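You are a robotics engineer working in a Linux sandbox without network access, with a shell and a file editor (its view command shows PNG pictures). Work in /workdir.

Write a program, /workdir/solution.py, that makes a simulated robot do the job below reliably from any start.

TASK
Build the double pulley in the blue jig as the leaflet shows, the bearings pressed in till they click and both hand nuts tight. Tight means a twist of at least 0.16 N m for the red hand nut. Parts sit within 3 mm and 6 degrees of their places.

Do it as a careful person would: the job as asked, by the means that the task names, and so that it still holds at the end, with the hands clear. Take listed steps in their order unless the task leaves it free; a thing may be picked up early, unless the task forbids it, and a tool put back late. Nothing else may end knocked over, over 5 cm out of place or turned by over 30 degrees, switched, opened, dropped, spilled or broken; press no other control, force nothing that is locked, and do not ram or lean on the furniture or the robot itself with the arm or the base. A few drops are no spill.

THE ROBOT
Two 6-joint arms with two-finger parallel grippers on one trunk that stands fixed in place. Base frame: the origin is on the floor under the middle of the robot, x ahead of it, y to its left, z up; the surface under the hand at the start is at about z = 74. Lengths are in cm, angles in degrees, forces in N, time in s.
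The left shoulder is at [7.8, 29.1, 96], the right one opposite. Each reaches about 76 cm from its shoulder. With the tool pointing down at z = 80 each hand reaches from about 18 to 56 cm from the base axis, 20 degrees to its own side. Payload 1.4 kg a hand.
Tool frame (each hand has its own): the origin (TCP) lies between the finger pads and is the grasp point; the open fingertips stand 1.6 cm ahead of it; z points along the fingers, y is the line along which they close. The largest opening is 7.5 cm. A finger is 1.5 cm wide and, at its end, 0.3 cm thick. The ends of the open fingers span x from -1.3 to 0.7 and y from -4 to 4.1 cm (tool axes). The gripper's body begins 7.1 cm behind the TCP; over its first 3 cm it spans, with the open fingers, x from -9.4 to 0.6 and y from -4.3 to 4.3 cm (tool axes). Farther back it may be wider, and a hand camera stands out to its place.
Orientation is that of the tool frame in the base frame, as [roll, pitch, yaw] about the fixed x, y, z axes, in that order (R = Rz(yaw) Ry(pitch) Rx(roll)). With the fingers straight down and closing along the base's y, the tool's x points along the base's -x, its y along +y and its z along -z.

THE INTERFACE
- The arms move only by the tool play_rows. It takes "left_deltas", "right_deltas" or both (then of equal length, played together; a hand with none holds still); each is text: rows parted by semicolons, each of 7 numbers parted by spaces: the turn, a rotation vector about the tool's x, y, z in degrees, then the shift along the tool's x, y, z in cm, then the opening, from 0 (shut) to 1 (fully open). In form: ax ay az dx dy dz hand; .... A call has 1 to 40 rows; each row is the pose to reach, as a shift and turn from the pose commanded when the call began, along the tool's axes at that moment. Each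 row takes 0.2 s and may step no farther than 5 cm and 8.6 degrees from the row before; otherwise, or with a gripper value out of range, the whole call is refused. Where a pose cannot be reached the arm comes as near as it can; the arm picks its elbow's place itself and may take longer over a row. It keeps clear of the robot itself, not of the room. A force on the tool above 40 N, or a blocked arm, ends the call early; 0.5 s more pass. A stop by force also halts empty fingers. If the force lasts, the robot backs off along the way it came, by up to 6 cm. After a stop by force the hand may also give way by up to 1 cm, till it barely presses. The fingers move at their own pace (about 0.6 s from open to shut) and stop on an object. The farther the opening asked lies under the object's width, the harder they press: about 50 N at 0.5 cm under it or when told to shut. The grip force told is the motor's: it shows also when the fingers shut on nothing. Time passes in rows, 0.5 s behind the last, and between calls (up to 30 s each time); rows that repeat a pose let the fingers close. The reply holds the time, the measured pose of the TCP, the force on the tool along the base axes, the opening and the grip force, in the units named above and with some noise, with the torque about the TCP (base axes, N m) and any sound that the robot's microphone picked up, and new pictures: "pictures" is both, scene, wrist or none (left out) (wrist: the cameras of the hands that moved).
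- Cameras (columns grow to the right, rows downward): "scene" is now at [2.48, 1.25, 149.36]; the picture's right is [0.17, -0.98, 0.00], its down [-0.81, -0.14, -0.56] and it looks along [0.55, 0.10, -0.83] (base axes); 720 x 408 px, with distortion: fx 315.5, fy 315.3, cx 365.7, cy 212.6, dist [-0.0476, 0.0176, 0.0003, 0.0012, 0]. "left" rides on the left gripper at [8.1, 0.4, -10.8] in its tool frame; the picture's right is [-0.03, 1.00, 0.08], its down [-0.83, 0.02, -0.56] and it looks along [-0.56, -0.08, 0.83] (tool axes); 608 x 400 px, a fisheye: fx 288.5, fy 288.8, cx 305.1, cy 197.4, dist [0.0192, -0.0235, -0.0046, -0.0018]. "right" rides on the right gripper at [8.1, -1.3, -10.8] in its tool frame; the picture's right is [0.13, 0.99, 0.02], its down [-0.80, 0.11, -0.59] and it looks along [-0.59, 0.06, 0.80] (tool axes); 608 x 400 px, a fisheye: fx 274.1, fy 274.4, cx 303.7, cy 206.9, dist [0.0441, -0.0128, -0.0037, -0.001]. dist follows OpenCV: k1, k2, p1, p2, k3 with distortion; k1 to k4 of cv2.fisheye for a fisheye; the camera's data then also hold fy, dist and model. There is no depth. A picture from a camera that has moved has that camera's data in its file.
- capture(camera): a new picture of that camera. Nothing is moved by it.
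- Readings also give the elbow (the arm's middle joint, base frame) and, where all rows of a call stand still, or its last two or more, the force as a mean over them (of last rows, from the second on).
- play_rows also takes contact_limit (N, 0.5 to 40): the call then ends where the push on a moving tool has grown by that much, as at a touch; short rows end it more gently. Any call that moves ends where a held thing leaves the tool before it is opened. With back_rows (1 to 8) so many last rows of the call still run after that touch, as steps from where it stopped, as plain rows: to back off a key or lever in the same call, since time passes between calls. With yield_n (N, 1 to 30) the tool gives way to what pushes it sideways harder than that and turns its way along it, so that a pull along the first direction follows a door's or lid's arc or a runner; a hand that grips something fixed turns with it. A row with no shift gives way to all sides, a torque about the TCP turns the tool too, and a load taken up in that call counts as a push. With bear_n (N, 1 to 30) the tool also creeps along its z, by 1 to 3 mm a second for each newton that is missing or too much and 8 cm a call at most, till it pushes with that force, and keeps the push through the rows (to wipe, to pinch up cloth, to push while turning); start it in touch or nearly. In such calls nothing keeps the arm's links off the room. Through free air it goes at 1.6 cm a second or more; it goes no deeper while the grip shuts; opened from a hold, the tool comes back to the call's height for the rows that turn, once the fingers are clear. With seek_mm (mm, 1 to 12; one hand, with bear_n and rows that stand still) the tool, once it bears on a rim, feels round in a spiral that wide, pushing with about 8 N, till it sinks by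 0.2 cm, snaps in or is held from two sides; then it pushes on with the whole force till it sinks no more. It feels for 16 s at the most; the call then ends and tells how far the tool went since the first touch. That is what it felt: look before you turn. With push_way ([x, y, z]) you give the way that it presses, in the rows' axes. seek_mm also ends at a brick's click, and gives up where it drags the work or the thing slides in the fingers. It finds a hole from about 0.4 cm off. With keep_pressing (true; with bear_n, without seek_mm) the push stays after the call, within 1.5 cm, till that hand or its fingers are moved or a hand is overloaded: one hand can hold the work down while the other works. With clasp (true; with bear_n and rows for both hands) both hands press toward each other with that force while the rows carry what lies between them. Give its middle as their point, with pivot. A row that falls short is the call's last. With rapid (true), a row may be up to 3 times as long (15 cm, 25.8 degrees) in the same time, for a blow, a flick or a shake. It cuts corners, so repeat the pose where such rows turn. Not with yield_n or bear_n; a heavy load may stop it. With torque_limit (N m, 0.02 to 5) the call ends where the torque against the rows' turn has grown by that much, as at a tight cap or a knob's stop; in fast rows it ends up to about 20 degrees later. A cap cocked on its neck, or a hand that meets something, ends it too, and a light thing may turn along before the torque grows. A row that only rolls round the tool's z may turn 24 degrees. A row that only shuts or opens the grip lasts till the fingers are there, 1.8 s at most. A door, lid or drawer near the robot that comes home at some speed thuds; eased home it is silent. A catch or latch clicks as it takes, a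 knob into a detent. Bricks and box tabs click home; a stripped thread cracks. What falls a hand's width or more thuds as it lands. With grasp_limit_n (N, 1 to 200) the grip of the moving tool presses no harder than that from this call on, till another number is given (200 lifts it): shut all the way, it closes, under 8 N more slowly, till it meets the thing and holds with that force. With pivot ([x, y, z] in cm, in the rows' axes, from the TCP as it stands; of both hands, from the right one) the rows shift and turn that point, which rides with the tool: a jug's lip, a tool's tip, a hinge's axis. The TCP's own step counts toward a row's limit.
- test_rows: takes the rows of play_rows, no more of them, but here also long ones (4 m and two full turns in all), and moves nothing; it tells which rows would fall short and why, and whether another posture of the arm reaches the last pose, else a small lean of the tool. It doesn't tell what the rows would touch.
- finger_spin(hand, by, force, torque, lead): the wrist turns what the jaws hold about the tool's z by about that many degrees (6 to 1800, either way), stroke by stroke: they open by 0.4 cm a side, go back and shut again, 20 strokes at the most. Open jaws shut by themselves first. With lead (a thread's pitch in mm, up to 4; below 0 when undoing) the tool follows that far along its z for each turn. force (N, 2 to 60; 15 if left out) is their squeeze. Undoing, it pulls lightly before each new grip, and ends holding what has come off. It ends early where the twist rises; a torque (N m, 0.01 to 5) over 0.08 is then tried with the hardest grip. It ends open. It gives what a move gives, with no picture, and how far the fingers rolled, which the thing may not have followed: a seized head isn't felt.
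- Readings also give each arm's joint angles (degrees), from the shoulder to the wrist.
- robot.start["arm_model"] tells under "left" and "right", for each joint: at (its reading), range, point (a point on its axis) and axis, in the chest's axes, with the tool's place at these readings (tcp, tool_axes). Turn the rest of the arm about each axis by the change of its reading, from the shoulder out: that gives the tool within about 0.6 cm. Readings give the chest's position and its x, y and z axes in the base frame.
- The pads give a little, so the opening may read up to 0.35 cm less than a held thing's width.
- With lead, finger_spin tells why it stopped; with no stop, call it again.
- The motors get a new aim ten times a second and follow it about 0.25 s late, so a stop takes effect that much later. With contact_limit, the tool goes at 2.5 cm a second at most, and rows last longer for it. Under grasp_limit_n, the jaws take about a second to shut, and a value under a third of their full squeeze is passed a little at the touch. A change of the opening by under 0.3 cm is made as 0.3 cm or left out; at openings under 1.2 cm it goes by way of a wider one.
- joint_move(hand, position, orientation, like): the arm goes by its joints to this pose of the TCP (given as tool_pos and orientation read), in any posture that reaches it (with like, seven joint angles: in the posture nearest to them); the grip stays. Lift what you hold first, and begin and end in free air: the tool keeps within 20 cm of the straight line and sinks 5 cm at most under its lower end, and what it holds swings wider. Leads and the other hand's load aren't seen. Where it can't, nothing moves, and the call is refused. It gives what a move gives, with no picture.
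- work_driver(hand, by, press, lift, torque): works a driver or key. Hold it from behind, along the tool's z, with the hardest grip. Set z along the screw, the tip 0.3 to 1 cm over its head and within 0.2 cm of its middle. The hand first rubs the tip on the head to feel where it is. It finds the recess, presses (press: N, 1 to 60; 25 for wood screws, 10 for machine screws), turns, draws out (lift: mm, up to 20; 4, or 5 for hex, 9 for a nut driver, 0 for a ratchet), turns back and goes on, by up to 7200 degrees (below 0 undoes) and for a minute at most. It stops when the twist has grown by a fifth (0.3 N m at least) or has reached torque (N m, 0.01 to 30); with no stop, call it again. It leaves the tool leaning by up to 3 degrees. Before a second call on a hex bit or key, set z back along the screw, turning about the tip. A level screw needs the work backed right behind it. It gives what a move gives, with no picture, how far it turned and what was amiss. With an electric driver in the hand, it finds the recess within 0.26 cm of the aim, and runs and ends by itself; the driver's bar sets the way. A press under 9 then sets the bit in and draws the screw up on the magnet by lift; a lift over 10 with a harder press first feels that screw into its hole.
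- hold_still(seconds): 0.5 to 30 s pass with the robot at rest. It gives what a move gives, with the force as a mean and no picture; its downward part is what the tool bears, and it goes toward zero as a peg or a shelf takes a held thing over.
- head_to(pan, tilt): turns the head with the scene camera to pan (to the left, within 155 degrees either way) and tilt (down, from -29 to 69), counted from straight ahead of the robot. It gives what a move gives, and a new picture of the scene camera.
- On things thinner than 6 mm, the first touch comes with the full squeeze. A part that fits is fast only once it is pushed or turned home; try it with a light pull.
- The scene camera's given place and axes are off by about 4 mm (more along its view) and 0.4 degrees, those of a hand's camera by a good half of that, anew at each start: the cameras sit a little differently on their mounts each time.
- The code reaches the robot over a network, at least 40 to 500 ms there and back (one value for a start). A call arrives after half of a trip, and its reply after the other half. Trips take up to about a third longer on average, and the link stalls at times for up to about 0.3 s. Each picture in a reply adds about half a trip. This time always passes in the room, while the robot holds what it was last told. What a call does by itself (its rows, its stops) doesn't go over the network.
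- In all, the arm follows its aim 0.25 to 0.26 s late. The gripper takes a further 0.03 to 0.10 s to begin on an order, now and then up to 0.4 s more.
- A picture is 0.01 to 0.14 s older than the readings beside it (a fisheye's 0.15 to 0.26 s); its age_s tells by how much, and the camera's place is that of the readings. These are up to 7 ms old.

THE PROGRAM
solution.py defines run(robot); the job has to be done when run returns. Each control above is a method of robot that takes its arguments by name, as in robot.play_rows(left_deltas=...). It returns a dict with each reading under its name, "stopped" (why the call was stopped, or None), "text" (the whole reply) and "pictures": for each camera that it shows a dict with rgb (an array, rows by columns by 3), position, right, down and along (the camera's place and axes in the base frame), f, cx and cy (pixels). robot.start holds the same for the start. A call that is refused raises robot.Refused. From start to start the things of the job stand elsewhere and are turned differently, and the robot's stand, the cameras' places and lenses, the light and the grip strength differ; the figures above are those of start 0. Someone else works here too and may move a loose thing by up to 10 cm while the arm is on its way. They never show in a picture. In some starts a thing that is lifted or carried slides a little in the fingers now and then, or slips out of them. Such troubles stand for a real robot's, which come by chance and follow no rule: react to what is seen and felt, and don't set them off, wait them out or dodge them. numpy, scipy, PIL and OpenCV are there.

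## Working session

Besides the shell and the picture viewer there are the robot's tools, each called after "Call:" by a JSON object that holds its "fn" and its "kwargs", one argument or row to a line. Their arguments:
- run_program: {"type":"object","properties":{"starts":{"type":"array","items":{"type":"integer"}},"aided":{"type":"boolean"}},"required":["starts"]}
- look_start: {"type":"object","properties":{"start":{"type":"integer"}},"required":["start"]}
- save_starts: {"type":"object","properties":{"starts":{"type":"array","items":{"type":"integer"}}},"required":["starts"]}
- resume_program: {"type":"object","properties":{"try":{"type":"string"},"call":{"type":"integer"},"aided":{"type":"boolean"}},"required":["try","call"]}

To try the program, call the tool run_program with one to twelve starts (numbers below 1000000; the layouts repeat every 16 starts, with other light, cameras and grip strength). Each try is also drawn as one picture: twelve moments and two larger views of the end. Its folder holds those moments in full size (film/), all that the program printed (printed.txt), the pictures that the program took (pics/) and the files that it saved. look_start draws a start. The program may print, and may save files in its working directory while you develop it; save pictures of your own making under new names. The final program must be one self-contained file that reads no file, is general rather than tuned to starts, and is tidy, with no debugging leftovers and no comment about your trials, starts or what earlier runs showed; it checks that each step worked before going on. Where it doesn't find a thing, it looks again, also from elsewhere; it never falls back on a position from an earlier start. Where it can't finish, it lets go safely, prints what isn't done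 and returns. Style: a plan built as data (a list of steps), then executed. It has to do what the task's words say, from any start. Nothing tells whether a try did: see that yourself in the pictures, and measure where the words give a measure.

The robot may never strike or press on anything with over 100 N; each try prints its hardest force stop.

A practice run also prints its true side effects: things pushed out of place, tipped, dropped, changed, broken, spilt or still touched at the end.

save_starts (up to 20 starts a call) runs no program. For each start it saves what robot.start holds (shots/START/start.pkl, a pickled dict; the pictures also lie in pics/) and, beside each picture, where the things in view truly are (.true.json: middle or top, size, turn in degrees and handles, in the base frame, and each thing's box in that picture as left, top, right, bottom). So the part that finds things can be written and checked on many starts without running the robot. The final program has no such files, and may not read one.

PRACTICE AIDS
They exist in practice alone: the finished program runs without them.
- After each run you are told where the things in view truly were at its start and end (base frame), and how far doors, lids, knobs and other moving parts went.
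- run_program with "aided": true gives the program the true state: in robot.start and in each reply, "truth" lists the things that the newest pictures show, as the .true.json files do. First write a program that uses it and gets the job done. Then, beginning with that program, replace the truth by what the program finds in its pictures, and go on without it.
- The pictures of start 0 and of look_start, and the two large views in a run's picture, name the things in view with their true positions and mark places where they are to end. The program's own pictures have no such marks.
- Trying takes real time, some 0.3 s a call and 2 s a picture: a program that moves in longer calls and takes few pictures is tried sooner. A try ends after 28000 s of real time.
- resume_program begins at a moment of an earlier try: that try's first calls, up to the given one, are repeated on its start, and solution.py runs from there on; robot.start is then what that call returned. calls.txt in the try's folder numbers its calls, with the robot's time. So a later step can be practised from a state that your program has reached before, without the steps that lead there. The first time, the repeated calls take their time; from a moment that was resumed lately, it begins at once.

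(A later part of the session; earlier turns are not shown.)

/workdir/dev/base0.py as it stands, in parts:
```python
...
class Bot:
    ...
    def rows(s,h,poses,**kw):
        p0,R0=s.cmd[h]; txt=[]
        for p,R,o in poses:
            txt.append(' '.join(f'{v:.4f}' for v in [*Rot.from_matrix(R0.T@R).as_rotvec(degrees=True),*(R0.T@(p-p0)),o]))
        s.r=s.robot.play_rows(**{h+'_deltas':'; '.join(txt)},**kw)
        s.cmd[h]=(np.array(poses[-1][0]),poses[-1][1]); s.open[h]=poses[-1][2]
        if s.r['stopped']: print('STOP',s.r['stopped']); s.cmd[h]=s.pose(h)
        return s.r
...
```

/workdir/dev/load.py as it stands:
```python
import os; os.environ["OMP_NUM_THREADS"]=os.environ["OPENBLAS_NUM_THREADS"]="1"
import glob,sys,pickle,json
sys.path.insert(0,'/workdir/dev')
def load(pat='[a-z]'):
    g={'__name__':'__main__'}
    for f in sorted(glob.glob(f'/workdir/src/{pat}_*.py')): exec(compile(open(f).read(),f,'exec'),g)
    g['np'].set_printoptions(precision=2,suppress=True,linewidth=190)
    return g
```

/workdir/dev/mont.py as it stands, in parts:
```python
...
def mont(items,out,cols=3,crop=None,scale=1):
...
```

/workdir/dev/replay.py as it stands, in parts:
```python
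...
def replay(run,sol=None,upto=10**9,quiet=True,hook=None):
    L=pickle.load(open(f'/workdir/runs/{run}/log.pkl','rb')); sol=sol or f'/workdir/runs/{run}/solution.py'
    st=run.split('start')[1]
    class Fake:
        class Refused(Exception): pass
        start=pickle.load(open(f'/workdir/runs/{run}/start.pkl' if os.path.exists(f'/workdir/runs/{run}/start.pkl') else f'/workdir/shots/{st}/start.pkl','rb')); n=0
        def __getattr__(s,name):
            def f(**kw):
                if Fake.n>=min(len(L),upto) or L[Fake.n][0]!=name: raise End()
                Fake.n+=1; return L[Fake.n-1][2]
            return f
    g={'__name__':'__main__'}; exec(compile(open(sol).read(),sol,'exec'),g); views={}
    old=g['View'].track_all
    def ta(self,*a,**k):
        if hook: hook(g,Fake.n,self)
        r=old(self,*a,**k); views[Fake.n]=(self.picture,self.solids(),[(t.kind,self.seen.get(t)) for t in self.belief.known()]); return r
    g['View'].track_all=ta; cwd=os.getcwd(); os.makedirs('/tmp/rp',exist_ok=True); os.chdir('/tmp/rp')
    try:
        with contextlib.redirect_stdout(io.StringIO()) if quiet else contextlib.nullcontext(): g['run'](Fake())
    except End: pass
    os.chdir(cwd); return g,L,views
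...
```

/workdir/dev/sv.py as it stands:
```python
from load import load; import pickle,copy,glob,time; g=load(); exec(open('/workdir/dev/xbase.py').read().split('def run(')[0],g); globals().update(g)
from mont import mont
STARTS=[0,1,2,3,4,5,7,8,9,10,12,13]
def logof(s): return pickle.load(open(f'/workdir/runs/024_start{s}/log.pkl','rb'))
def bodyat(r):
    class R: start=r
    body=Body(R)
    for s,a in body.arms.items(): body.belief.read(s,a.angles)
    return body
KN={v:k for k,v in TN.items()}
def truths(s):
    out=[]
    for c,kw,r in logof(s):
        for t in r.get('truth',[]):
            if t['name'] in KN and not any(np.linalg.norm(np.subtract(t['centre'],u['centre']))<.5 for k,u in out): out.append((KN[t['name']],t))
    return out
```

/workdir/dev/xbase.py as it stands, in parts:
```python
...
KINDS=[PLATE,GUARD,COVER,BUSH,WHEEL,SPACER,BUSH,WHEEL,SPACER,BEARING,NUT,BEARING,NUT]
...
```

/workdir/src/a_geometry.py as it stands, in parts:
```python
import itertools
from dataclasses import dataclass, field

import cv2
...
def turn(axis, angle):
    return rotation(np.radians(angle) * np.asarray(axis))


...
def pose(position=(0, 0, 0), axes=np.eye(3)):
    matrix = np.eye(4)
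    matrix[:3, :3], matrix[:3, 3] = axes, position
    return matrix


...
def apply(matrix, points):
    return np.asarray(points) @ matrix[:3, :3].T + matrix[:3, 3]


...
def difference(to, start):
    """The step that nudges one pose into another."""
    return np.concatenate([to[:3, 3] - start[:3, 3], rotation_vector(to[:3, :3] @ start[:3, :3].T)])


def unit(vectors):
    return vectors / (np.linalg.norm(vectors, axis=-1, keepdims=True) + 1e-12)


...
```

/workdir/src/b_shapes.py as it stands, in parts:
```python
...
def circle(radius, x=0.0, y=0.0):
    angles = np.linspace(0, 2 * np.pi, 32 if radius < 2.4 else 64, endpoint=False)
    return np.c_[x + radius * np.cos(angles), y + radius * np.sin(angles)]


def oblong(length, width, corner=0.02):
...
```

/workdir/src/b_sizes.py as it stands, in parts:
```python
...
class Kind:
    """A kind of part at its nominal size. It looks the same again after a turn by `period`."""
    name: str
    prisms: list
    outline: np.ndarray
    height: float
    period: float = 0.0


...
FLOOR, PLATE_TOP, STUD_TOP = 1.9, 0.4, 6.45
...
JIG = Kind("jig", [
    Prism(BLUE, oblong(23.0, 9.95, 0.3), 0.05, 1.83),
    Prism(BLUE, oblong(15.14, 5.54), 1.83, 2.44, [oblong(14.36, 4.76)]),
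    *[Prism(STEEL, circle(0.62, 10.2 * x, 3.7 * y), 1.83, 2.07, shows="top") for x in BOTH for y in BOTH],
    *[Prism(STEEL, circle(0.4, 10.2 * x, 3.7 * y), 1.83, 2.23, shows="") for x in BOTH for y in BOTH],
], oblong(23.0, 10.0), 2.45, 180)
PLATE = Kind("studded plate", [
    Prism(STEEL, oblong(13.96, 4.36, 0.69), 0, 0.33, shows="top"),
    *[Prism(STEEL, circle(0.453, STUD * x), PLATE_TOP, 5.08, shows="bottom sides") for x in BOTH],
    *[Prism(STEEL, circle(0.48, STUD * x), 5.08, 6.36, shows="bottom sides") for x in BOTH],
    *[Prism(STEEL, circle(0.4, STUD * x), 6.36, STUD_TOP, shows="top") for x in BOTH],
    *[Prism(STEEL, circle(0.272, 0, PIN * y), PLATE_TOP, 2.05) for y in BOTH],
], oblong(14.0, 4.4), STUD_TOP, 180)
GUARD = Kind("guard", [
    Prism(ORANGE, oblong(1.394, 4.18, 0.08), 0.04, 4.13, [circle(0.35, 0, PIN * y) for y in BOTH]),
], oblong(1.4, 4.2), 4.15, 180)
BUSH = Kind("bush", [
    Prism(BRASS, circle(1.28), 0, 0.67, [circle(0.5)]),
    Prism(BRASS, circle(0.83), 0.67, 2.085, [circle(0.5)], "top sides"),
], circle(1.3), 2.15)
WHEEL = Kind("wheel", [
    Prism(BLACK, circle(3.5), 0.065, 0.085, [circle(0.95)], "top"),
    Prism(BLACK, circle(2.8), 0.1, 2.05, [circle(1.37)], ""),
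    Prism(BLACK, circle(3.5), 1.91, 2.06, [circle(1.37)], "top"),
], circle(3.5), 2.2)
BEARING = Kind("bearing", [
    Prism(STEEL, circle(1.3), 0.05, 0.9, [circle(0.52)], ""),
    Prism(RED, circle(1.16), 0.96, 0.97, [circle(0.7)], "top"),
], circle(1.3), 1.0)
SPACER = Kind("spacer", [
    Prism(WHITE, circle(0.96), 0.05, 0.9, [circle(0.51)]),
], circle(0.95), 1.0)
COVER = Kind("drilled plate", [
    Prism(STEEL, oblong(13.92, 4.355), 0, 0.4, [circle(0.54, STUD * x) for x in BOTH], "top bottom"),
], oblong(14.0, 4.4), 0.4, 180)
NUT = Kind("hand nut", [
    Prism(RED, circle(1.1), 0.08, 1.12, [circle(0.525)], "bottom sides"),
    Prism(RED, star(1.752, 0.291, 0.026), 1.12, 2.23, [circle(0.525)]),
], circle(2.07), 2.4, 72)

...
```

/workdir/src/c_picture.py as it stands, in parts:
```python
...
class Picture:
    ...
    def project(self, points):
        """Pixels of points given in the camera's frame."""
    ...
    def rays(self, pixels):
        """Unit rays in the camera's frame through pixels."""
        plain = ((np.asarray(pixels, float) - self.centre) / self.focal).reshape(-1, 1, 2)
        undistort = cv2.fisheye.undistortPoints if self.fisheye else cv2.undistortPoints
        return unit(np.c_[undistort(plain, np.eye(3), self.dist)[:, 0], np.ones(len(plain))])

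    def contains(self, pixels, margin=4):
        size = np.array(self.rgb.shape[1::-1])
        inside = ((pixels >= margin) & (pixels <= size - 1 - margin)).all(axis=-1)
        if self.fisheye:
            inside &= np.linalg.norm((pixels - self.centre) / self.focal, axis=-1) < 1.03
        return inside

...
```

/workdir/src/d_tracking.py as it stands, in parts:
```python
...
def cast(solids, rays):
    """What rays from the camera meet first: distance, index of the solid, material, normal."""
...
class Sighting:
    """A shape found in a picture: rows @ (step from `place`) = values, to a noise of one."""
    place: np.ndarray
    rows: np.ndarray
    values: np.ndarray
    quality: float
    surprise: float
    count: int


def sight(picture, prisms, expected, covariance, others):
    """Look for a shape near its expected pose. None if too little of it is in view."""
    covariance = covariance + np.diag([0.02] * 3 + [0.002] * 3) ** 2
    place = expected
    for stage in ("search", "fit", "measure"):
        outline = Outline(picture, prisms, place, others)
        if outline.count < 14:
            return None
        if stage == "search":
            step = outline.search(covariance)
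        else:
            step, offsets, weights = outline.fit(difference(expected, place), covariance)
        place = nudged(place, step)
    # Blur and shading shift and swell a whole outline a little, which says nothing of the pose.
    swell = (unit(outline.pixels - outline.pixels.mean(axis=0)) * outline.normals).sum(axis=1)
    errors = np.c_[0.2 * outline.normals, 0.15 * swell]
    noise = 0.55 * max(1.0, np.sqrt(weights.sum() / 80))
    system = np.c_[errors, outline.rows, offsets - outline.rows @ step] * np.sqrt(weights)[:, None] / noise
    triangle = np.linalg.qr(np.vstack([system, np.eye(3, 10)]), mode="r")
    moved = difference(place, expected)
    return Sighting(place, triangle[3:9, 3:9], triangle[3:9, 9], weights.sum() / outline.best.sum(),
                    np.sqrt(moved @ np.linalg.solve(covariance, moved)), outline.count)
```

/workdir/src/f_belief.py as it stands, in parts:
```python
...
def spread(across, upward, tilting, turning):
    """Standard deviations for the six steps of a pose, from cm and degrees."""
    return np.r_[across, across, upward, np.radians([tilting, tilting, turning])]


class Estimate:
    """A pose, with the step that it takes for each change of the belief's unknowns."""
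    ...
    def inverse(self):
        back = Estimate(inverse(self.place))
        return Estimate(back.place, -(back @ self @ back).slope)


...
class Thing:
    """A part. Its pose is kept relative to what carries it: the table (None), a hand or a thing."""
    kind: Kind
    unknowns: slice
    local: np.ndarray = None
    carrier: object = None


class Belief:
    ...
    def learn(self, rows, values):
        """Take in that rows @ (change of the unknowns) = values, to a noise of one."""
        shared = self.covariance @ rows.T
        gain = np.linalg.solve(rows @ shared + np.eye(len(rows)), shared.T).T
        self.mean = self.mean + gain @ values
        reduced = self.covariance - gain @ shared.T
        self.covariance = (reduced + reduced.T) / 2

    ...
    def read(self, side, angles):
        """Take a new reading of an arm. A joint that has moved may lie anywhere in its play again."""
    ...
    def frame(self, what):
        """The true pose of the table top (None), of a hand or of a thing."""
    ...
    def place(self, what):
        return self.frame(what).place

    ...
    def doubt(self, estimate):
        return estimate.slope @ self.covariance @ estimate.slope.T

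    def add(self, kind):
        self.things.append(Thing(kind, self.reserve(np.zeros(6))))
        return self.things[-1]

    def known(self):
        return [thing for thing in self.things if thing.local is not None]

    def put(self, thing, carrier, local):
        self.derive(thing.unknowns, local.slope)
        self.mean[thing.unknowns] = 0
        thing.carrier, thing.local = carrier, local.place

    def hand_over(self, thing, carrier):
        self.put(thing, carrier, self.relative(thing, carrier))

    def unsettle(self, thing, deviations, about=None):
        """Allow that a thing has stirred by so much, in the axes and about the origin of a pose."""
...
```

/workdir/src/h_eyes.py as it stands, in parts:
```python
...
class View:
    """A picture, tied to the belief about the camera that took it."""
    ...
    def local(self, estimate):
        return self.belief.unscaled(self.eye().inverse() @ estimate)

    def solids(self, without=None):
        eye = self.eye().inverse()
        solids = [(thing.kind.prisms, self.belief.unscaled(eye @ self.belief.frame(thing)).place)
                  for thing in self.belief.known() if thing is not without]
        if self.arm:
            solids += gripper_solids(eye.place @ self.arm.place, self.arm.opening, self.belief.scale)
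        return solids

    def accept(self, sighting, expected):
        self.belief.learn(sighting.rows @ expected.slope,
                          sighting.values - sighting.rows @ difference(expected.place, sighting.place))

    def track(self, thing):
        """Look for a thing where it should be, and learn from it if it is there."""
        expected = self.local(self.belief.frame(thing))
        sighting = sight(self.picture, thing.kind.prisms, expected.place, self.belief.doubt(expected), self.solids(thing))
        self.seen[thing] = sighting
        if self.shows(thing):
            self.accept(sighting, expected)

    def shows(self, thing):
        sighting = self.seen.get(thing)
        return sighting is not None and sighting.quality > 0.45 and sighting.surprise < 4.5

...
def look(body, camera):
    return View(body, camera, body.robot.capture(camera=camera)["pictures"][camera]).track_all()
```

View /workdir/dev/v0.png

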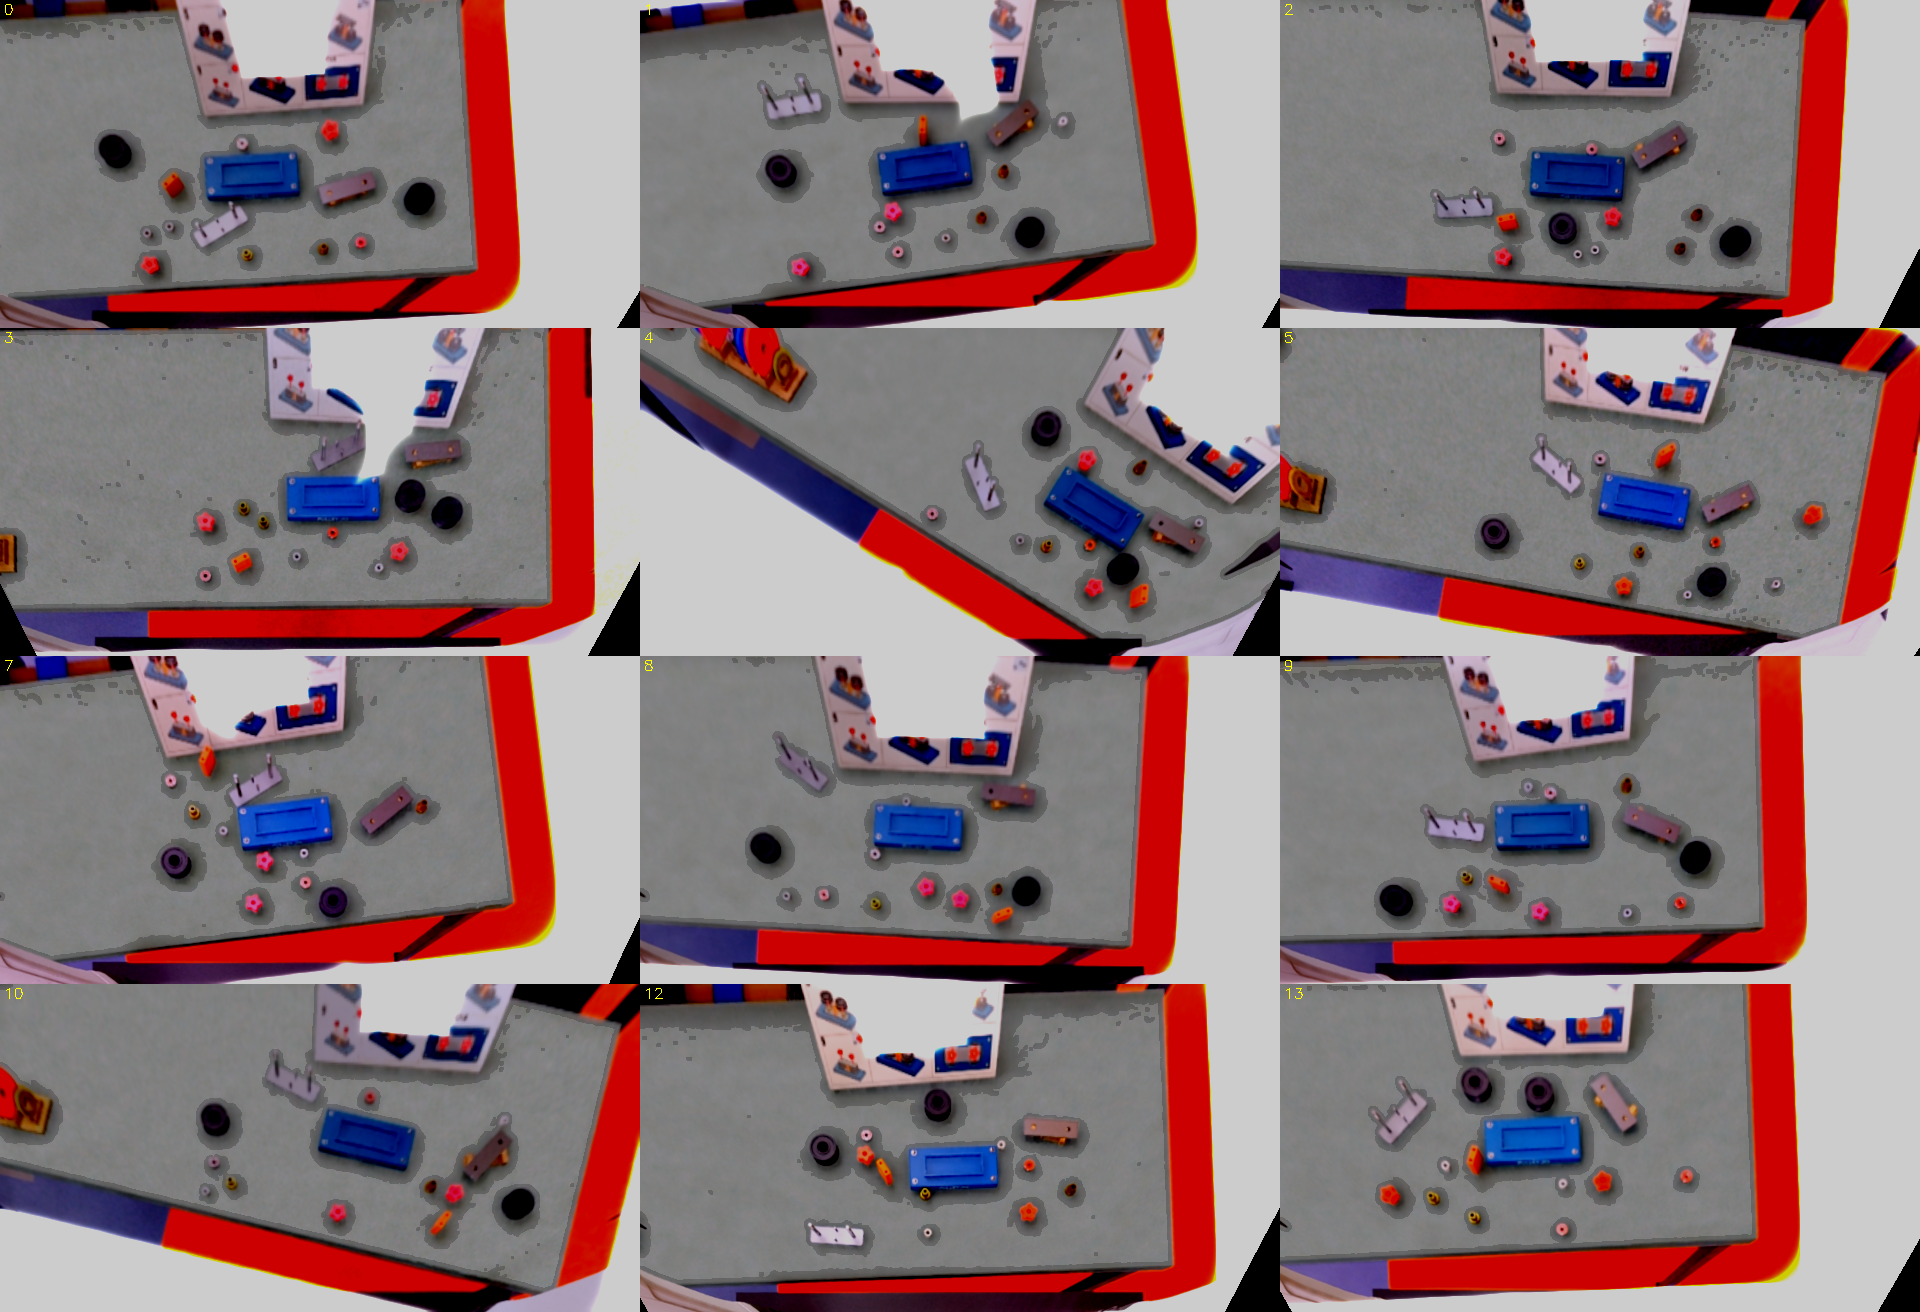

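```bash
cd /workdir && cat > src/i_search.py <<'E'
# --------------------------------------------------------------------------------------
# Searching a picture for things whose place is not known.
# --------------------------------------------------------------------------------------

CELL = 0.25
GROUND = np.stack(np.meshgrid(np.arange(10, 96, CELL), np.arange(-85, 75, CELL), 0, indexing="ij"), axis=-1)[:, :, 0]
BEFORE_ROBOT = (np.abs(GROUND[..., :2] - [52, -5]) < [18, 45]).all(axis=-1)


def blurred(image, width):
    return cv2.GaussianBlur(np.asarray(image, np.float32), (0, 0), width / CELL)


def depth_in(mask):
    """How far each cell lies inside a region of the ground."""
    return CELL * cv2.distanceTransform(mask.astype(np.uint8), cv2.DIST_L2, 5)


def cells(points):
    index = np.round((points[..., :2] - GROUND[0, 0, :2]) / CELL).astype(int)
    return tuple(np.moveaxis(np.clip(index, 0, np.array(GROUND.shape[:2]) - 1), -1, 0))


def ramp(values, zero, one):
    return np.clip((values - zero) / (one - zero), 0, 1)


def stencil(kind, yaw):
    """Weights that give the mean over a kind's footprint less the mean over a ring around it."""
    outline = kind.outline @ turn(Z, yaw)[:2, :2].T / CELL
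    half = int(np.abs(outline).max() + 3 / CELL)
    inside = cv2.fillPoly(np.zeros((2 * half + 1,) * 2, np.uint8), [np.int32(16 * (outline[:, ::-1] + half))], 1, shift=4)
    ring = np.abs(depth_in(inside == 0) - 0.7 - 0.4 * kind.waist) < 0.45
    return np.float32(inside / inside.sum() - ring / ring.sum())


class Chart:
    """A picture laid out flat on the table top, with its colours measured against the bare table's."""

    def __init__(self, view, area):
        self.view, self.belief, self.area, self.eye = view, view.belief, area, view.eye().place
        points = apply(inverse(self.eye), GROUND + self.belief.table * Z)
        pixels, self.rays = view.picture.project(points), unit(points).reshape(-1, 3)
        self.shown = view.picture.contains(pixels) & (points[..., 2] > 0) & (unit(points) @ self.eye[2, :3] < -0.4)
        self.hide(view.solids([thing for thing in self.belief.things if thing.missing]))
        colours = np.log(view.picture.colours(pixels) + 15)
        changes = np.linalg.norm(np.gradient(blurred(colours, 0.3), axis=(0, 1)), axis=(0, 3))
        even = self.shown & (changes < 3.5 * np.percentile(np.r_[changes[self.shown & area], 0], 30))
        _, patches = cv2.connectedComponents(cv2.erode(even.astype(np.uint8), None), connectivity=4)
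        plain = (patches == 1 + np.bincount(patches[area], minlength=2)[1:].argmax())[..., None]
        sums = np.dstack([colours * plain, plain])
        sums = blurred(sums, 3.0) + 0.01 * sums.mean(axis=(0, 1)) + 1e-9
        red, green, blue = np.moveaxis(colours - sums[..., :3] / sums[..., 3:], -1, 0)
        light, red, yellow = (red + green + blue) / 3, red - green, green - blue
        tint = np.hypot(red, yellow)
        self.bare = (blurred(tint, 0.3) < 0.05) & (np.abs(light + 0.17) < 0.25) & self.shown
        steel = ramp(red - yellow + 0.2 * np.maximum(light, 0), 0.04, 0.09) * ramp(tint, 0.35, 0.25) * ramp(light, -0.8, -0.6)
        self.cues = {
            JIG: ramp(-red - yellow, 0.15, 0.4),
            WHEEL: ramp(light, -0.25, -0.5) * ramp(tint, 0.35, 0.25),
            NUT: ramp(red - 0.3 * yellow, 0.3, 0.7),
            GUARD: ramp(red, 0.2, 0.4) * ramp(yellow, 0.0, 0.15),
            PLATE: steel,
            COVER: steel,
            BUSH: ramp(yellow, 0.06, 0.2) * ramp(red - yellow, 0.15, 0.0),
            BEARING: ramp(red, 0.03, 0.15) * ramp(red - yellow, 0.0, 0.1),
            SPACER: ramp(light + red - yellow, 0.04, 0.2) * ramp(tint, 0.3, 0.15),
        }

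    def hide(self, solids):
        covered = (cast(solids, self.rays)[1] >= 0).reshape(self.shown.shape)
        self.shown &= blurred(covered, 0.25) < 0.2

    def table_top(self):
        """The bare table and what lies on it, without the floor and without anything large."""
        large = depth_in(depth_in(~self.bare & self.shown) < 7) < 7.5
        _, regions = cv2.connectedComponents(np.uint8(~large & (depth_in(~self.bare) < 12)))
        return regions == 1 + np.bincount(regions[self.area & self.bare], minlength=2)[1:].argmax()

    def spots(self, kind):
        """The few poses on the table at which the colours suit a kind best, with their scores."""
        yaws = np.arange(0, kind.period or 1, 10)
        scores = np.array([cv2.filter2D(np.float32(self.cues[kind] * self.shown), -1, stencil(kind, yaw)) for yaw in yaws])
        best, eye = blurred(scores.max(axis=0), 0.2) * self.area, self.eye[:3, 3] - self.belief.table * Z
        for _ in range(4):
            cell = np.unravel_index(best.argmax(), best.shape)
            if best[cell] < 0.2:
                return
            position = GROUND[cell] + (eye - GROUND[cell]) * (kind.raised + kind.waist) / eye[2] - kind.waist * Z
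            for yaw in [yaws[scores[(..., *cell)].argmax()]] if kind.reach > 5 else yaws[::2]:
                yield best[cell], pose(position, turn(Z, yaw))
            best[np.linalg.norm(GROUND - GROUND[cell], axis=-1) < 1 + kind.reach] = 0

    def find(self, thing):
        """Put a missing thing where it shows best, if it shows anywhere."""
        found = []
        for score, spot in self.spots(thing.kind):
            with self.belief.supposing():
                self.belief.lay(thing, spot)
                sighting = self.view.sight(thing)
            quality = sighting.quality if sighting else 0.0
            found.append((min(score, 0.7) + quality, spot, score, quality))
        thing.found = sorted(found, key=lambda entry: -entry[0])
        if found and thing.found[0][0] > 0.7:
            self.belief.lay(thing, thing.found[0][1])
            self.view.track(thing)
            thing.missing = False
            self.hide(self.view.solids([other for other in self.belief.things if other is not thing]))

    def find_missing(self):
        for kind in self.cues:
            for thing in self.belief.things:
                if thing.kind is kind and thing.missing:
                    self.find(thing)


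E
python - <<'E'
import re
def sub(f,a,b,n=1):
    s=open(f).read(); assert a in s,(f,a); open(f,'w').write(s.replace(a,b) if n==0 else s.replace(a,b,n))
sub('src/a_geometry.py','import itertools\nfrom dataclasses import dataclass, field','import itertools\nfrom contextlib import contextmanager\nfrom dataclasses import dataclass')
sub('src/b_shapes.py','''    """A kind of part at its nominal size. It looks the same again after a turn by `period`."""
    name: str
    prisms: list
    outline: np.ndarray
    height: float
    period: float = 0.0
''','''    """A kind of part at its nominal size."""
    name: str
    prisms: list
    outline: np.ndarray
    height: float
    waist: float  # the height of the middle of what shows of it
    weight: float
    period: float = 0.0  # the turn after which it looks the same again; 0 if it is round
    raised: float = 0.0  # how high above the table it waits

    @property
    def reach(self):
        return np.linalg.norm(self.outline, axis=1).max()
''')
f='src/b_sizes.py'
sub(f,'oblong(23.0, 10.0), 2.45, 180)','oblong(23.0, 10.0), height=2.45, waist=1.0, weight=0.0, period=180)')
sub(f,'oblong(14.0, 4.4), STUD_TOP, 180)','oblong(14.0, 4.4), height=STUD_TOP, waist=0.3, weight=2.7, period=180)')
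sub(f,'oblong(1.4, 4.2), 4.15, 180)','oblong(1.4, 4.2), height=4.15, waist=2.1, weight=0.25, period=180)')
sub(f,'circle(1.3), 2.15)','circle(1.3), height=2.15, waist=0.9, weight=0.35)')
sub(f,'circle(3.5), 2.2)','circle(3.5), height=2.2, waist=1.1, weight=0.7)')
sub(f,'circle(1.3), 1.0)','circle(1.3), height=1.0, waist=0.9, weight=0.25)')
sub(f,'circle(0.95), 1.0)','circle(0.95), height=1.0, waist=0.8, weight=0.03)')
sub(f,'oblong(14.0, 4.4), 0.4, 180)','oblong(14.0, 4.4), height=0.4, waist=0.3, weight=1.9, period=180, raised=1.15)')
sub(f,'circle(2.07), 2.4, 72)','circle(2.07), height=2.4, waist=1.7, weight=0.15, period=72)')
f='src/f_belief.py'
sub(f,'''    carrier: object = None
''','''    carrier: object = None
    missing: bool = True
''')
sub(f,'''    def hand_over(self''','''    def lay(self, thing, spot):
        """Take it that a thing stands on the table, roughly at a pose."""
        self.put(thing, None, Estimate(spot))
        self.unsettle(thing, spread(0.5, 0.3 * thing.kind.raised, 0, 8))

    @contextmanager
    def supposing(self):
        """Whatever is taken in within this block is forgotten after it."""
        mean, covariance = self.mean.copy(), self.covariance.copy()
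        things = [vars(thing).copy() for thing in self.things]
        yield
        self.mean, self.covariance = mean, covariance
        for thing, before in zip(self.things, things):
            vars(thing).update(before)

    def hand_over(self''')
f='src/d_tracking.py'
sub(f,'''    moved = difference(place, expected)
    return Sighting(place, triangle[3:9, 3:9], triangle[3:9, 9], weights.sum() / outline.best.sum(),
                    np.sqrt(moved @ np.linalg.solve(covariance, moved)), outline.count)
''','''    rows = triangle[3:9, 3:9]
    values = triangle[3:9, 9] + rows @ difference(place, expected)
    surprise = np.sqrt(values @ np.linalg.solve(rows @ covariance @ rows.T + np.eye(6), values))
    return Sighting(rows, values, weights.sum() / outline.best.sum(), surprise, outline.count)
''')
sub(f,'''rows @ (step from `place`) = values, to a noise of one."""
    place: np.ndarray
''','''rows @ (step from the expected pose) = values, to a noise of one."""
''')
f='src/h_eyes.py'
sub(f,'def solids(self, without=None)','def solids(self, without)')
sub(f,'if thing is not without]','if thing not in without]')
sub(f,'''    def accept(self, sighting, expected):
        self.belief.learn(sighting.rows @ expected.slope,
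                          sighting.values - sighting.rows @ difference(expected.place, sighting.place))

''','''    def sight(self, thing):
        expected = self.local(self.belief.frame(thing))
        return sight(self.picture, thing.kind.prisms, expected.place, self.belief.doubt(expected), self.solids([thing]))

''')
sub(f,'''        expected = self.local(self.belief.frame(thing))
        sighting = sight(self.picture, thing.kind.prisms, expected.place, self.belief.doubt(expected), self.solids(thing))
        self.seen[thing] = sighting
        if self.shows(thing):
            self.accept(sighting, expected)
''','''        sighting = self.seen[thing] = self.sight(thing)
        if self.shows(thing):
            self.belief.learn(sighting.rows @ self.local(self.belief.frame(thing)).slope, sighting.values)
''')
sub(f,'self.accept(sighting, expected)','self.belief.learn(sighting.rows @ expected.slope, sighting.values)')
sub(f,'surprise < 4.5','surprise < 6',0)
E
cat > dev/sub.py <<'E'
def sub(f,a,b,n=1):
    f='/workdir/'+f; s=open(f).read(); assert a in s,(f,a); open(f,'w').write(s.replace(a,b) if n==0 else s.replace(a,b,n))
E
cd dev; cat > t8.py <<'E'
from sv import *
ims=[]
def first(s,i=2):
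    L=logof(s); r=L[i][2]; body=bodyat(r); b=body.belief
    jig=b.add(JIG); [b.add(k) for k in KINDS]
    v=View(body,'scene',r['pictures']['scene']); c=Chart(v,BEFORE_ROBOT); c.find(jig); c.area=c.table_top(); c.find_missing()
    return L,body,c
def err(b,th,T):
    if th.local is None: return 99
    c=apply(b.place(th),[0,0,th.kind.height/2*b.scale]); return min([np.linalg.norm((c-t['centre'])[:2]) for k,t in T if k is th.kind]+[0]*(th.kind is JIG))
if __name__=='__main__':
  st={}
  for s in STARTS:
    t0=time.time(); L,body,c=first(s,int(sys.argv[1])); b=body.belief; T=truths(s)
    print(s,f'{time.time()-t0:.1f}s scale {b.scale:.3f} table {b.table-T[0][1]["foot_top_z"][0]:.2f}',np.array([err(b,t,T) for t in b.things]))
    for t in b.things:
        f=t.found
        if f and err(b,t,T)<2:
            o=[e for e in f if min(np.linalg.norm((e[1][:3,3]-b.place(u)[:3,3])[:2]) for u in b.known() if u.kind is t.kind)>2]
            st.setdefault(t.kind.name,[]).append([f[0][0],*f[0][2:],*([o[0][0],*o[0][2:]] if o else [0,0,0])])
    im=c.view.picture.colours(c.view.picture.project(c.rays.reshape(*c.shown.shape,3))); im[~c.area]*=.4; im[c.bare]*=[.8,1,.8]; ims.append((str(s),im.astype(np.uint8)[::-1,::-1]))
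  for k,a in st.items(): print(k.ljust(14),'true min',np.min(a,0)[:3],'med',np.median(a,0)[:3],'false max',np.max(a,0)[3:])
  mont(ims,'v0.png',cols=3,scale=.8)
E
python t8.py 2
```

```text
Traceback (most recent call last):
  File "<stdin>", line 5, in <module>
  File "<stdin>", line 3, in sub
AssertionError: ('src/b_shapes.py', '    """A kind of part at its nominal size. It looks the same again after a turn by `period`."""\n    name: str\n    prisms: list\n    outline: np.ndarray\n    height: float\n    period: float = 0.0\n')
Traceback (most recent call last):
  File "/workdir/dev/t8.py", line 14, in <module>
    t0=time.time(); L,body,c=first(s,int(sys.argv[1])); b=body.belief; T=truths(s)
                                         ^^^
NameError: name 'sys' is not defined. Did you forget to import 'sys'?
```

View /workdir/dev/v0.png

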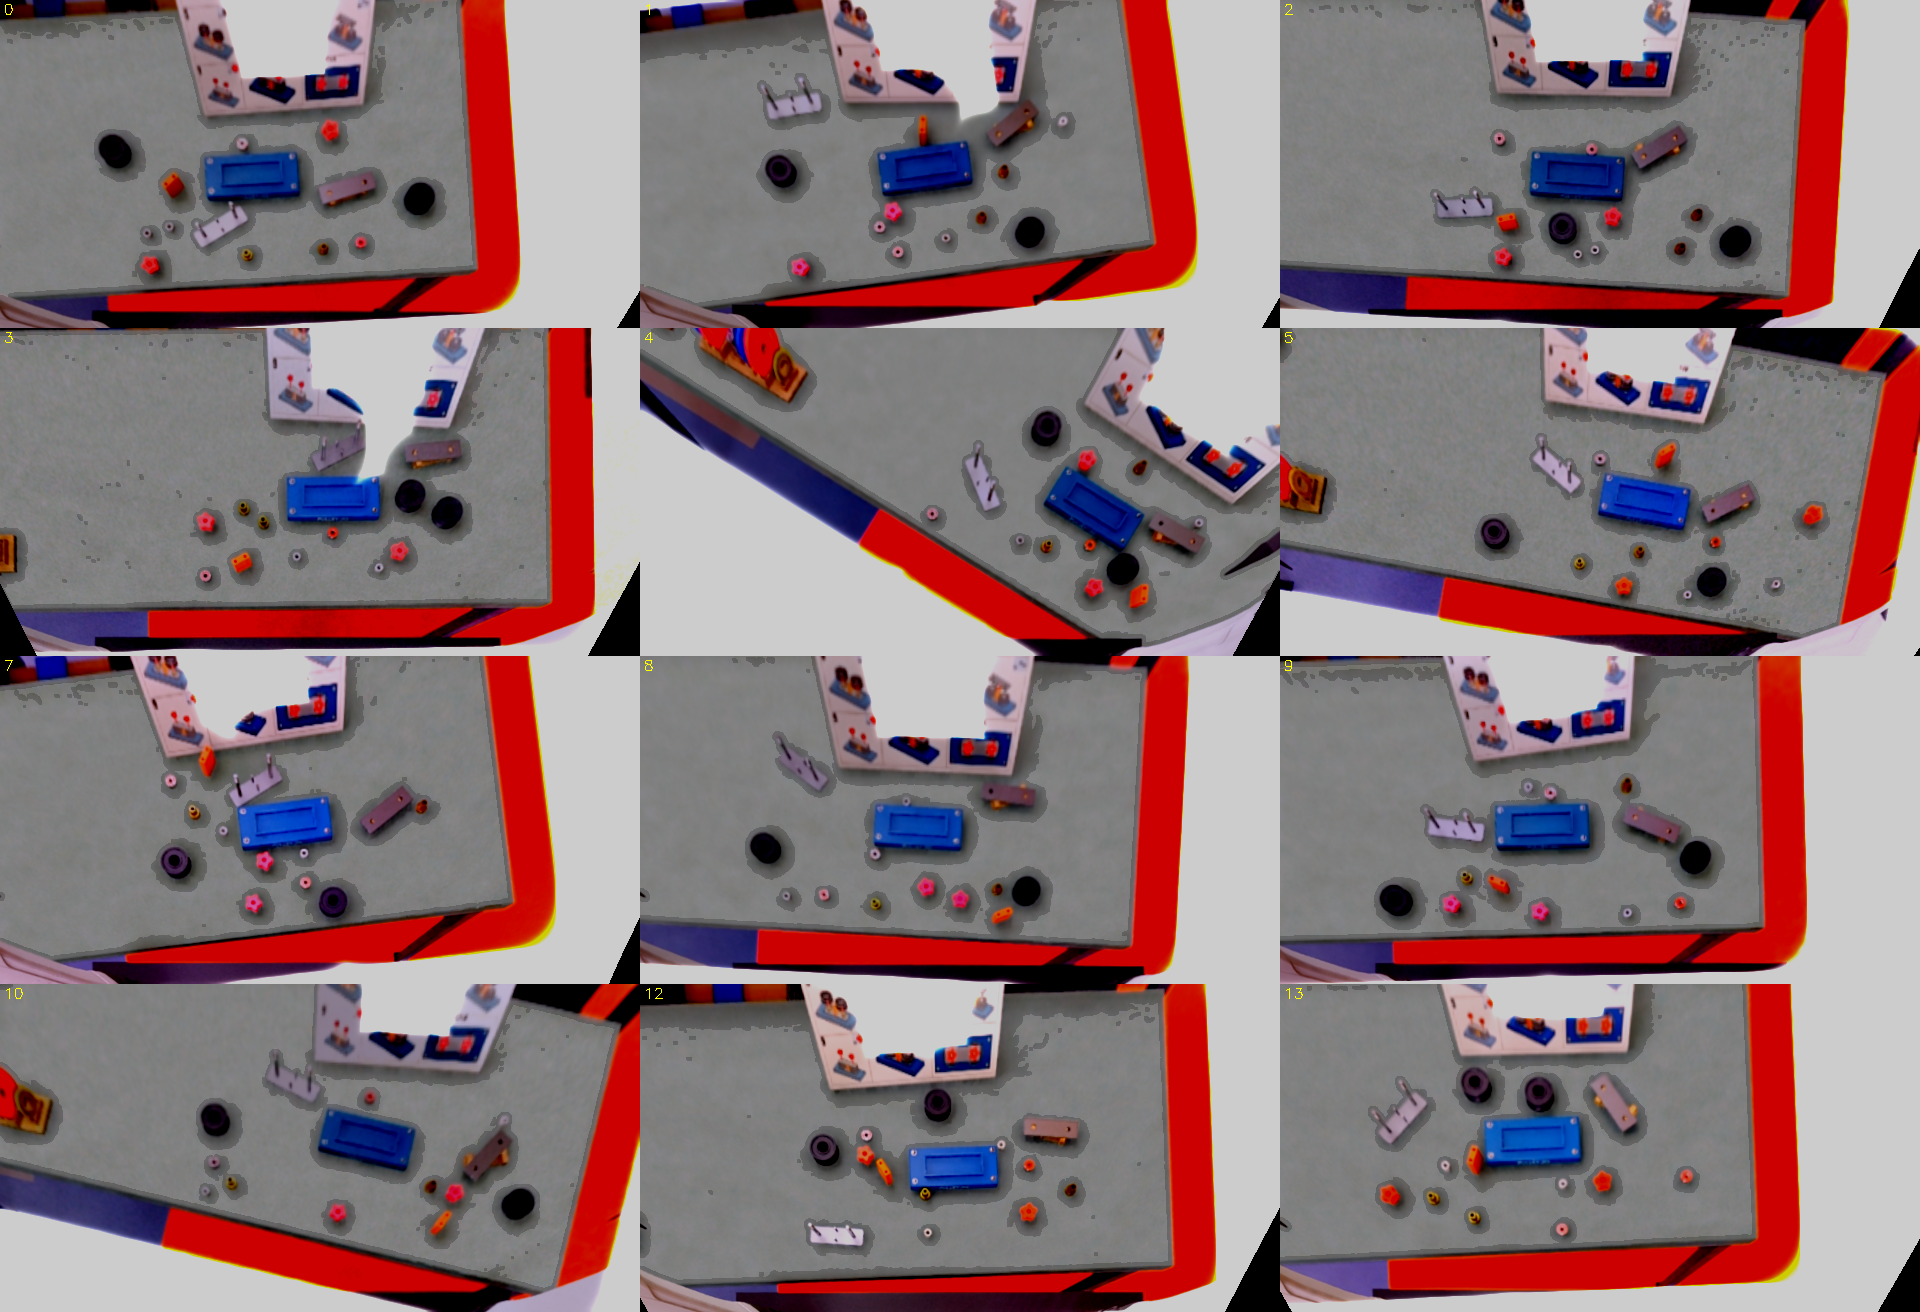

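```bash
cd /workdir/dev && python - <<'E'
from sub import sub
f='src/b_sizes.py'
sub(f,'''    """A kind of part at its nominal size. It looks the same again after a turn by `period`."""
    name: str
    prisms: list
    outline: np.ndarray
    height: float
    period: float = 0.0
''','''    """A kind of part at its nominal size."""
    name: str
    prisms: list
    outline: np.ndarray
    height: float
    waist: float  # the height of the middle of what shows of it
    weight: float
    period: float = 0.0  # the turn after which it looks the same again; 0 if it is round
    raised: float = 0.0  # how high above the table it waits

    @property
    def reach(self):
        return np.linalg.norm(self.outline, axis=1).max()
''')
sub(f,'oblong(23.0, 10.0), 2.45, 180)','oblong(23.0, 10.0), height=2.45, waist=1.0, weight=0.0, period=180)')
sub(f,'oblong(14.0, 4.4), STUD_TOP, 180)','oblong(14.0, 4.4), height=STUD_TOP, waist=0.3, weight=2.7, period=180)')
sub(f,'oblong(1.4, 4.2), 4.15, 180)','oblong(1.4, 4.2), height=4.15, waist=2.1, weight=0.25, period=180)')
sub(f,'circle(1.3), 2.15)','circle(1.3), height=2.15, waist=0.9, weight=0.35)')
sub(f,'circle(3.5), 2.2)','circle(3.5), height=2.2, waist=1.1, weight=0.7)')
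sub(f,'circle(1.3), 1.0)','circle(1.3), height=1.0, waist=0.9, weight=0.25)')
sub(f,'circle(0.95), 1.0)','circle(0.95), height=1.0, waist=0.8, weight=0.03)')
sub(f,'oblong(14.0, 4.4), 0.4, 180)','oblong(14.0, 4.4), height=0.4, waist=0.3, weight=1.9, period=180, raised=1.15)')
sub(f,'circle(2.07), 2.4, 72)','circle(2.07), height=2.4, waist=1.7, weight=0.15, period=72)')
f='src/f_belief.py'
sub(f,'''    carrier: object = None
''','''    carrier: object = None
    missing: bool = True
''')
sub(f,'''    def hand_over(self''','''    def lay(self, thing, spot):
        """Take it that a thing stands on the table, roughly at a pose."""
        self.put(thing, None, Estimate(spot))
        self.unsettle(thing, spread(0.5, 0.3 * thing.kind.raised, 0, 8))

    @contextmanager
    def supposing(self):
        """Whatever is taken in within this block is forgotten after it."""
        mean, covariance = self.mean.copy(), self.covariance.copy()
        things = [vars(thing).copy() for thing in self.things]
        yield
        self.mean, self.covariance = mean, covariance
        for thing, before in zip(self.things, things):
            vars(thing).update(before)

    def hand_over(self''')
f='src/d_tracking.py'
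sub(f,'''    moved = difference(place, expected)
    return Sighting(place, triangle[3:9, 3:9], triangle[3:9, 9], weights.sum() / outline.best.sum(),
                    np.sqrt(moved @ np.linalg.solve(covariance, moved)), outline.count)
''','''    rows = triangle[3:9, 3:9]
    values = triangle[3:9, 9] + rows @ difference(place, expected)
    surprise = np.sqrt(values @ np.linalg.solve(rows @ covariance @ rows.T + np.eye(6), values))
    return Sighting(rows, values, weights.sum() / outline.best.sum(), surprise, outline.count)
''')
sub(f,'''rows @ (step from `place`) = values, to a noise of one."""
    place: np.ndarray
''','''rows @ (step from the expected pose) = values, to a noise of one."""
''')
f='src/h_eyes.py'
sub(f,'def solids(self, without=None)','def solids(self, without)')
sub(f,'if thing is not without]','if thing not in without]')
sub(f,'''    def accept(self, sighting, expected):
        self.belief.learn(sighting.rows @ expected.slope,
                          sighting.values - sighting.rows @ difference(expected.place, sighting.place))

''','''    def sight(self, thing):
        expected = self.local(self.belief.frame(thing))
        return sight(self.picture, thing.kind.prisms, expected.place, self.belief.doubt(expected), self.solids([thing]))

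''')
sub(f,'''        expected = self.local(self.belief.frame(thing))
        sighting = sight(self.picture, thing.kind.prisms, expected.place, self.belief.doubt(expected), self.solids(thing))
        self.seen[thing] = sighting
        if self.shows(thing):
            self.accept(sighting, expected)
''','''        sighting = self.seen[thing] = self.sight(thing)
        if self.shows(thing):
            self.belief.learn(sighting.rows @ self.local(self.belief.frame(thing)).slope, sighting.values)
''')
sub(f,'self.accept(sighting, expected)','self.belief.learn(sighting.rows @ expected.slope, sighting.values)')
sub(f,'surprise < 4.5','surprise < 6',0)
sub('dev/sv.py','import pickle,copy','import sys,pickle,copy')
E
python t8.py 2
```

```text
0 2.5s scale 0.979 table 0.13 [ 0.00  0.76  0.89  0.92  0.90  0.85 26.79  1.01  1.00  0.76  0.87  0.85 41.45  0.77]
1 2.8s scale 0.953 table 0.74 [ 0.00  0.38  0.25  0.23  0.24  0.39  0.08  0.30  0.30  0.12  0.18  0.20  0.25  0.22]
2 3.3s scale 0.973 table 0.62 [ 0.00  0.91  0.89  1.14  1.10  0.93  0.92  1.22  1.20  0.87  1.07  1.10  0.89  1.00]
3 3.1s scale 0.981 table -0.71 [ 0.00  0.21  0.31  0.13  0.47  0.15  0.16  0.38  0.07  0.36  0.24  0.62  0.50  0.09]
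4 3.0s scale 0.981 table -0.43 [ 0.00  0.53  0.53  0.67  0.47  0.72  0.80  0.71  0.60 10.32  0.47  0.50 46.85  0.40]
5 3.1s scale 0.936 table -0.99 [ 0.00  1.37  1.24  1.40  1.05  1.11  1.14  1.04  1.17  1.29  1.17  1.15 79.96  1.35]
7 3.0s scale 0.954 table 0.88 [ 0.00  0.38  0.49  0.67  0.42  0.31  0.29  0.75  0.36  0.12  0.23  0.04  0.41  0.14]
8 3.2s scale 0.923 table -0.08 [ 0.00  0.49  0.18  0.27  0.11  0.35 14.59  0.23  0.30  0.66 75.63  0.22 77.62  0.27]
9 3.0s scale 0.979 table 0.08 [ 0.00  0.28  0.32  0.48  0.25  0.42  0.37  0.36  0.35  0.51  0.48  0.20  0.39  0.20]
10 3.0s scale 0.948 table 1.13 [ 0.00  1.38  0.62  0.70  1.36  0.66  0.57  0.79  1.49 14.12  1.45  0.75 27.77  0.57]
12 3.2s scale 0.928 table -0.07 [ 0.00  0.19  0.17  0.16  0.13  0.08  0.16  0.08  0.18  0.07  0.03  0.17 49.19  0.11]
13 3.1s scale 0.981 table 0.61 [ 0.00  0.74  0.52  0.26  0.46  0.53  0.32  0.54  0.47  0.54  0.11  0.61  0.27  0.18]
jig            true min [ 1.41  0.84  0.71] med [ 1.49  0.89  0.79] false max [ 0.51  0.24  0.28]
studded plate  true min [ 1.41  0.78  0.71] med [ 1.58  0.83  0.88] false max [ 1.14  0.94  0.44]
guard          true min [ 1.52  0.84  0.82] med [ 1.57  0.93  0.87] false max [ 1.19  0.81  0.89]
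drilled plate  true min [ 1.37  0.76  0.67] med [ 1.45  0.86  0.75] false max [ 1.04  0.57  0.56]
bush           true min [ 1.39  0.72  0.69] med [ 1.48  0.86  0.78] false max [ 1.07  0.71  0.52]
wheel          true min [ 1.46  0.65  0.76] med [ 1.54  0.88  0.84] false max [ 0.91  0.60  0.38]
spacer         true min [ 1.11  0.33  0.68] med [ 1.46  0.68  0.79] false max [ 1.33  0.69  0.76]
bearing        true min [ 0.84  0.73  0.14] med [ 1.17  0.91  0.47] false max [ 1.15  0.76  0.54]
hand nut       true min [ 1.44  0.67  0.74] med [ 1.53  0.79  0.83] false max [ 1.04  0.74  0.44]
```

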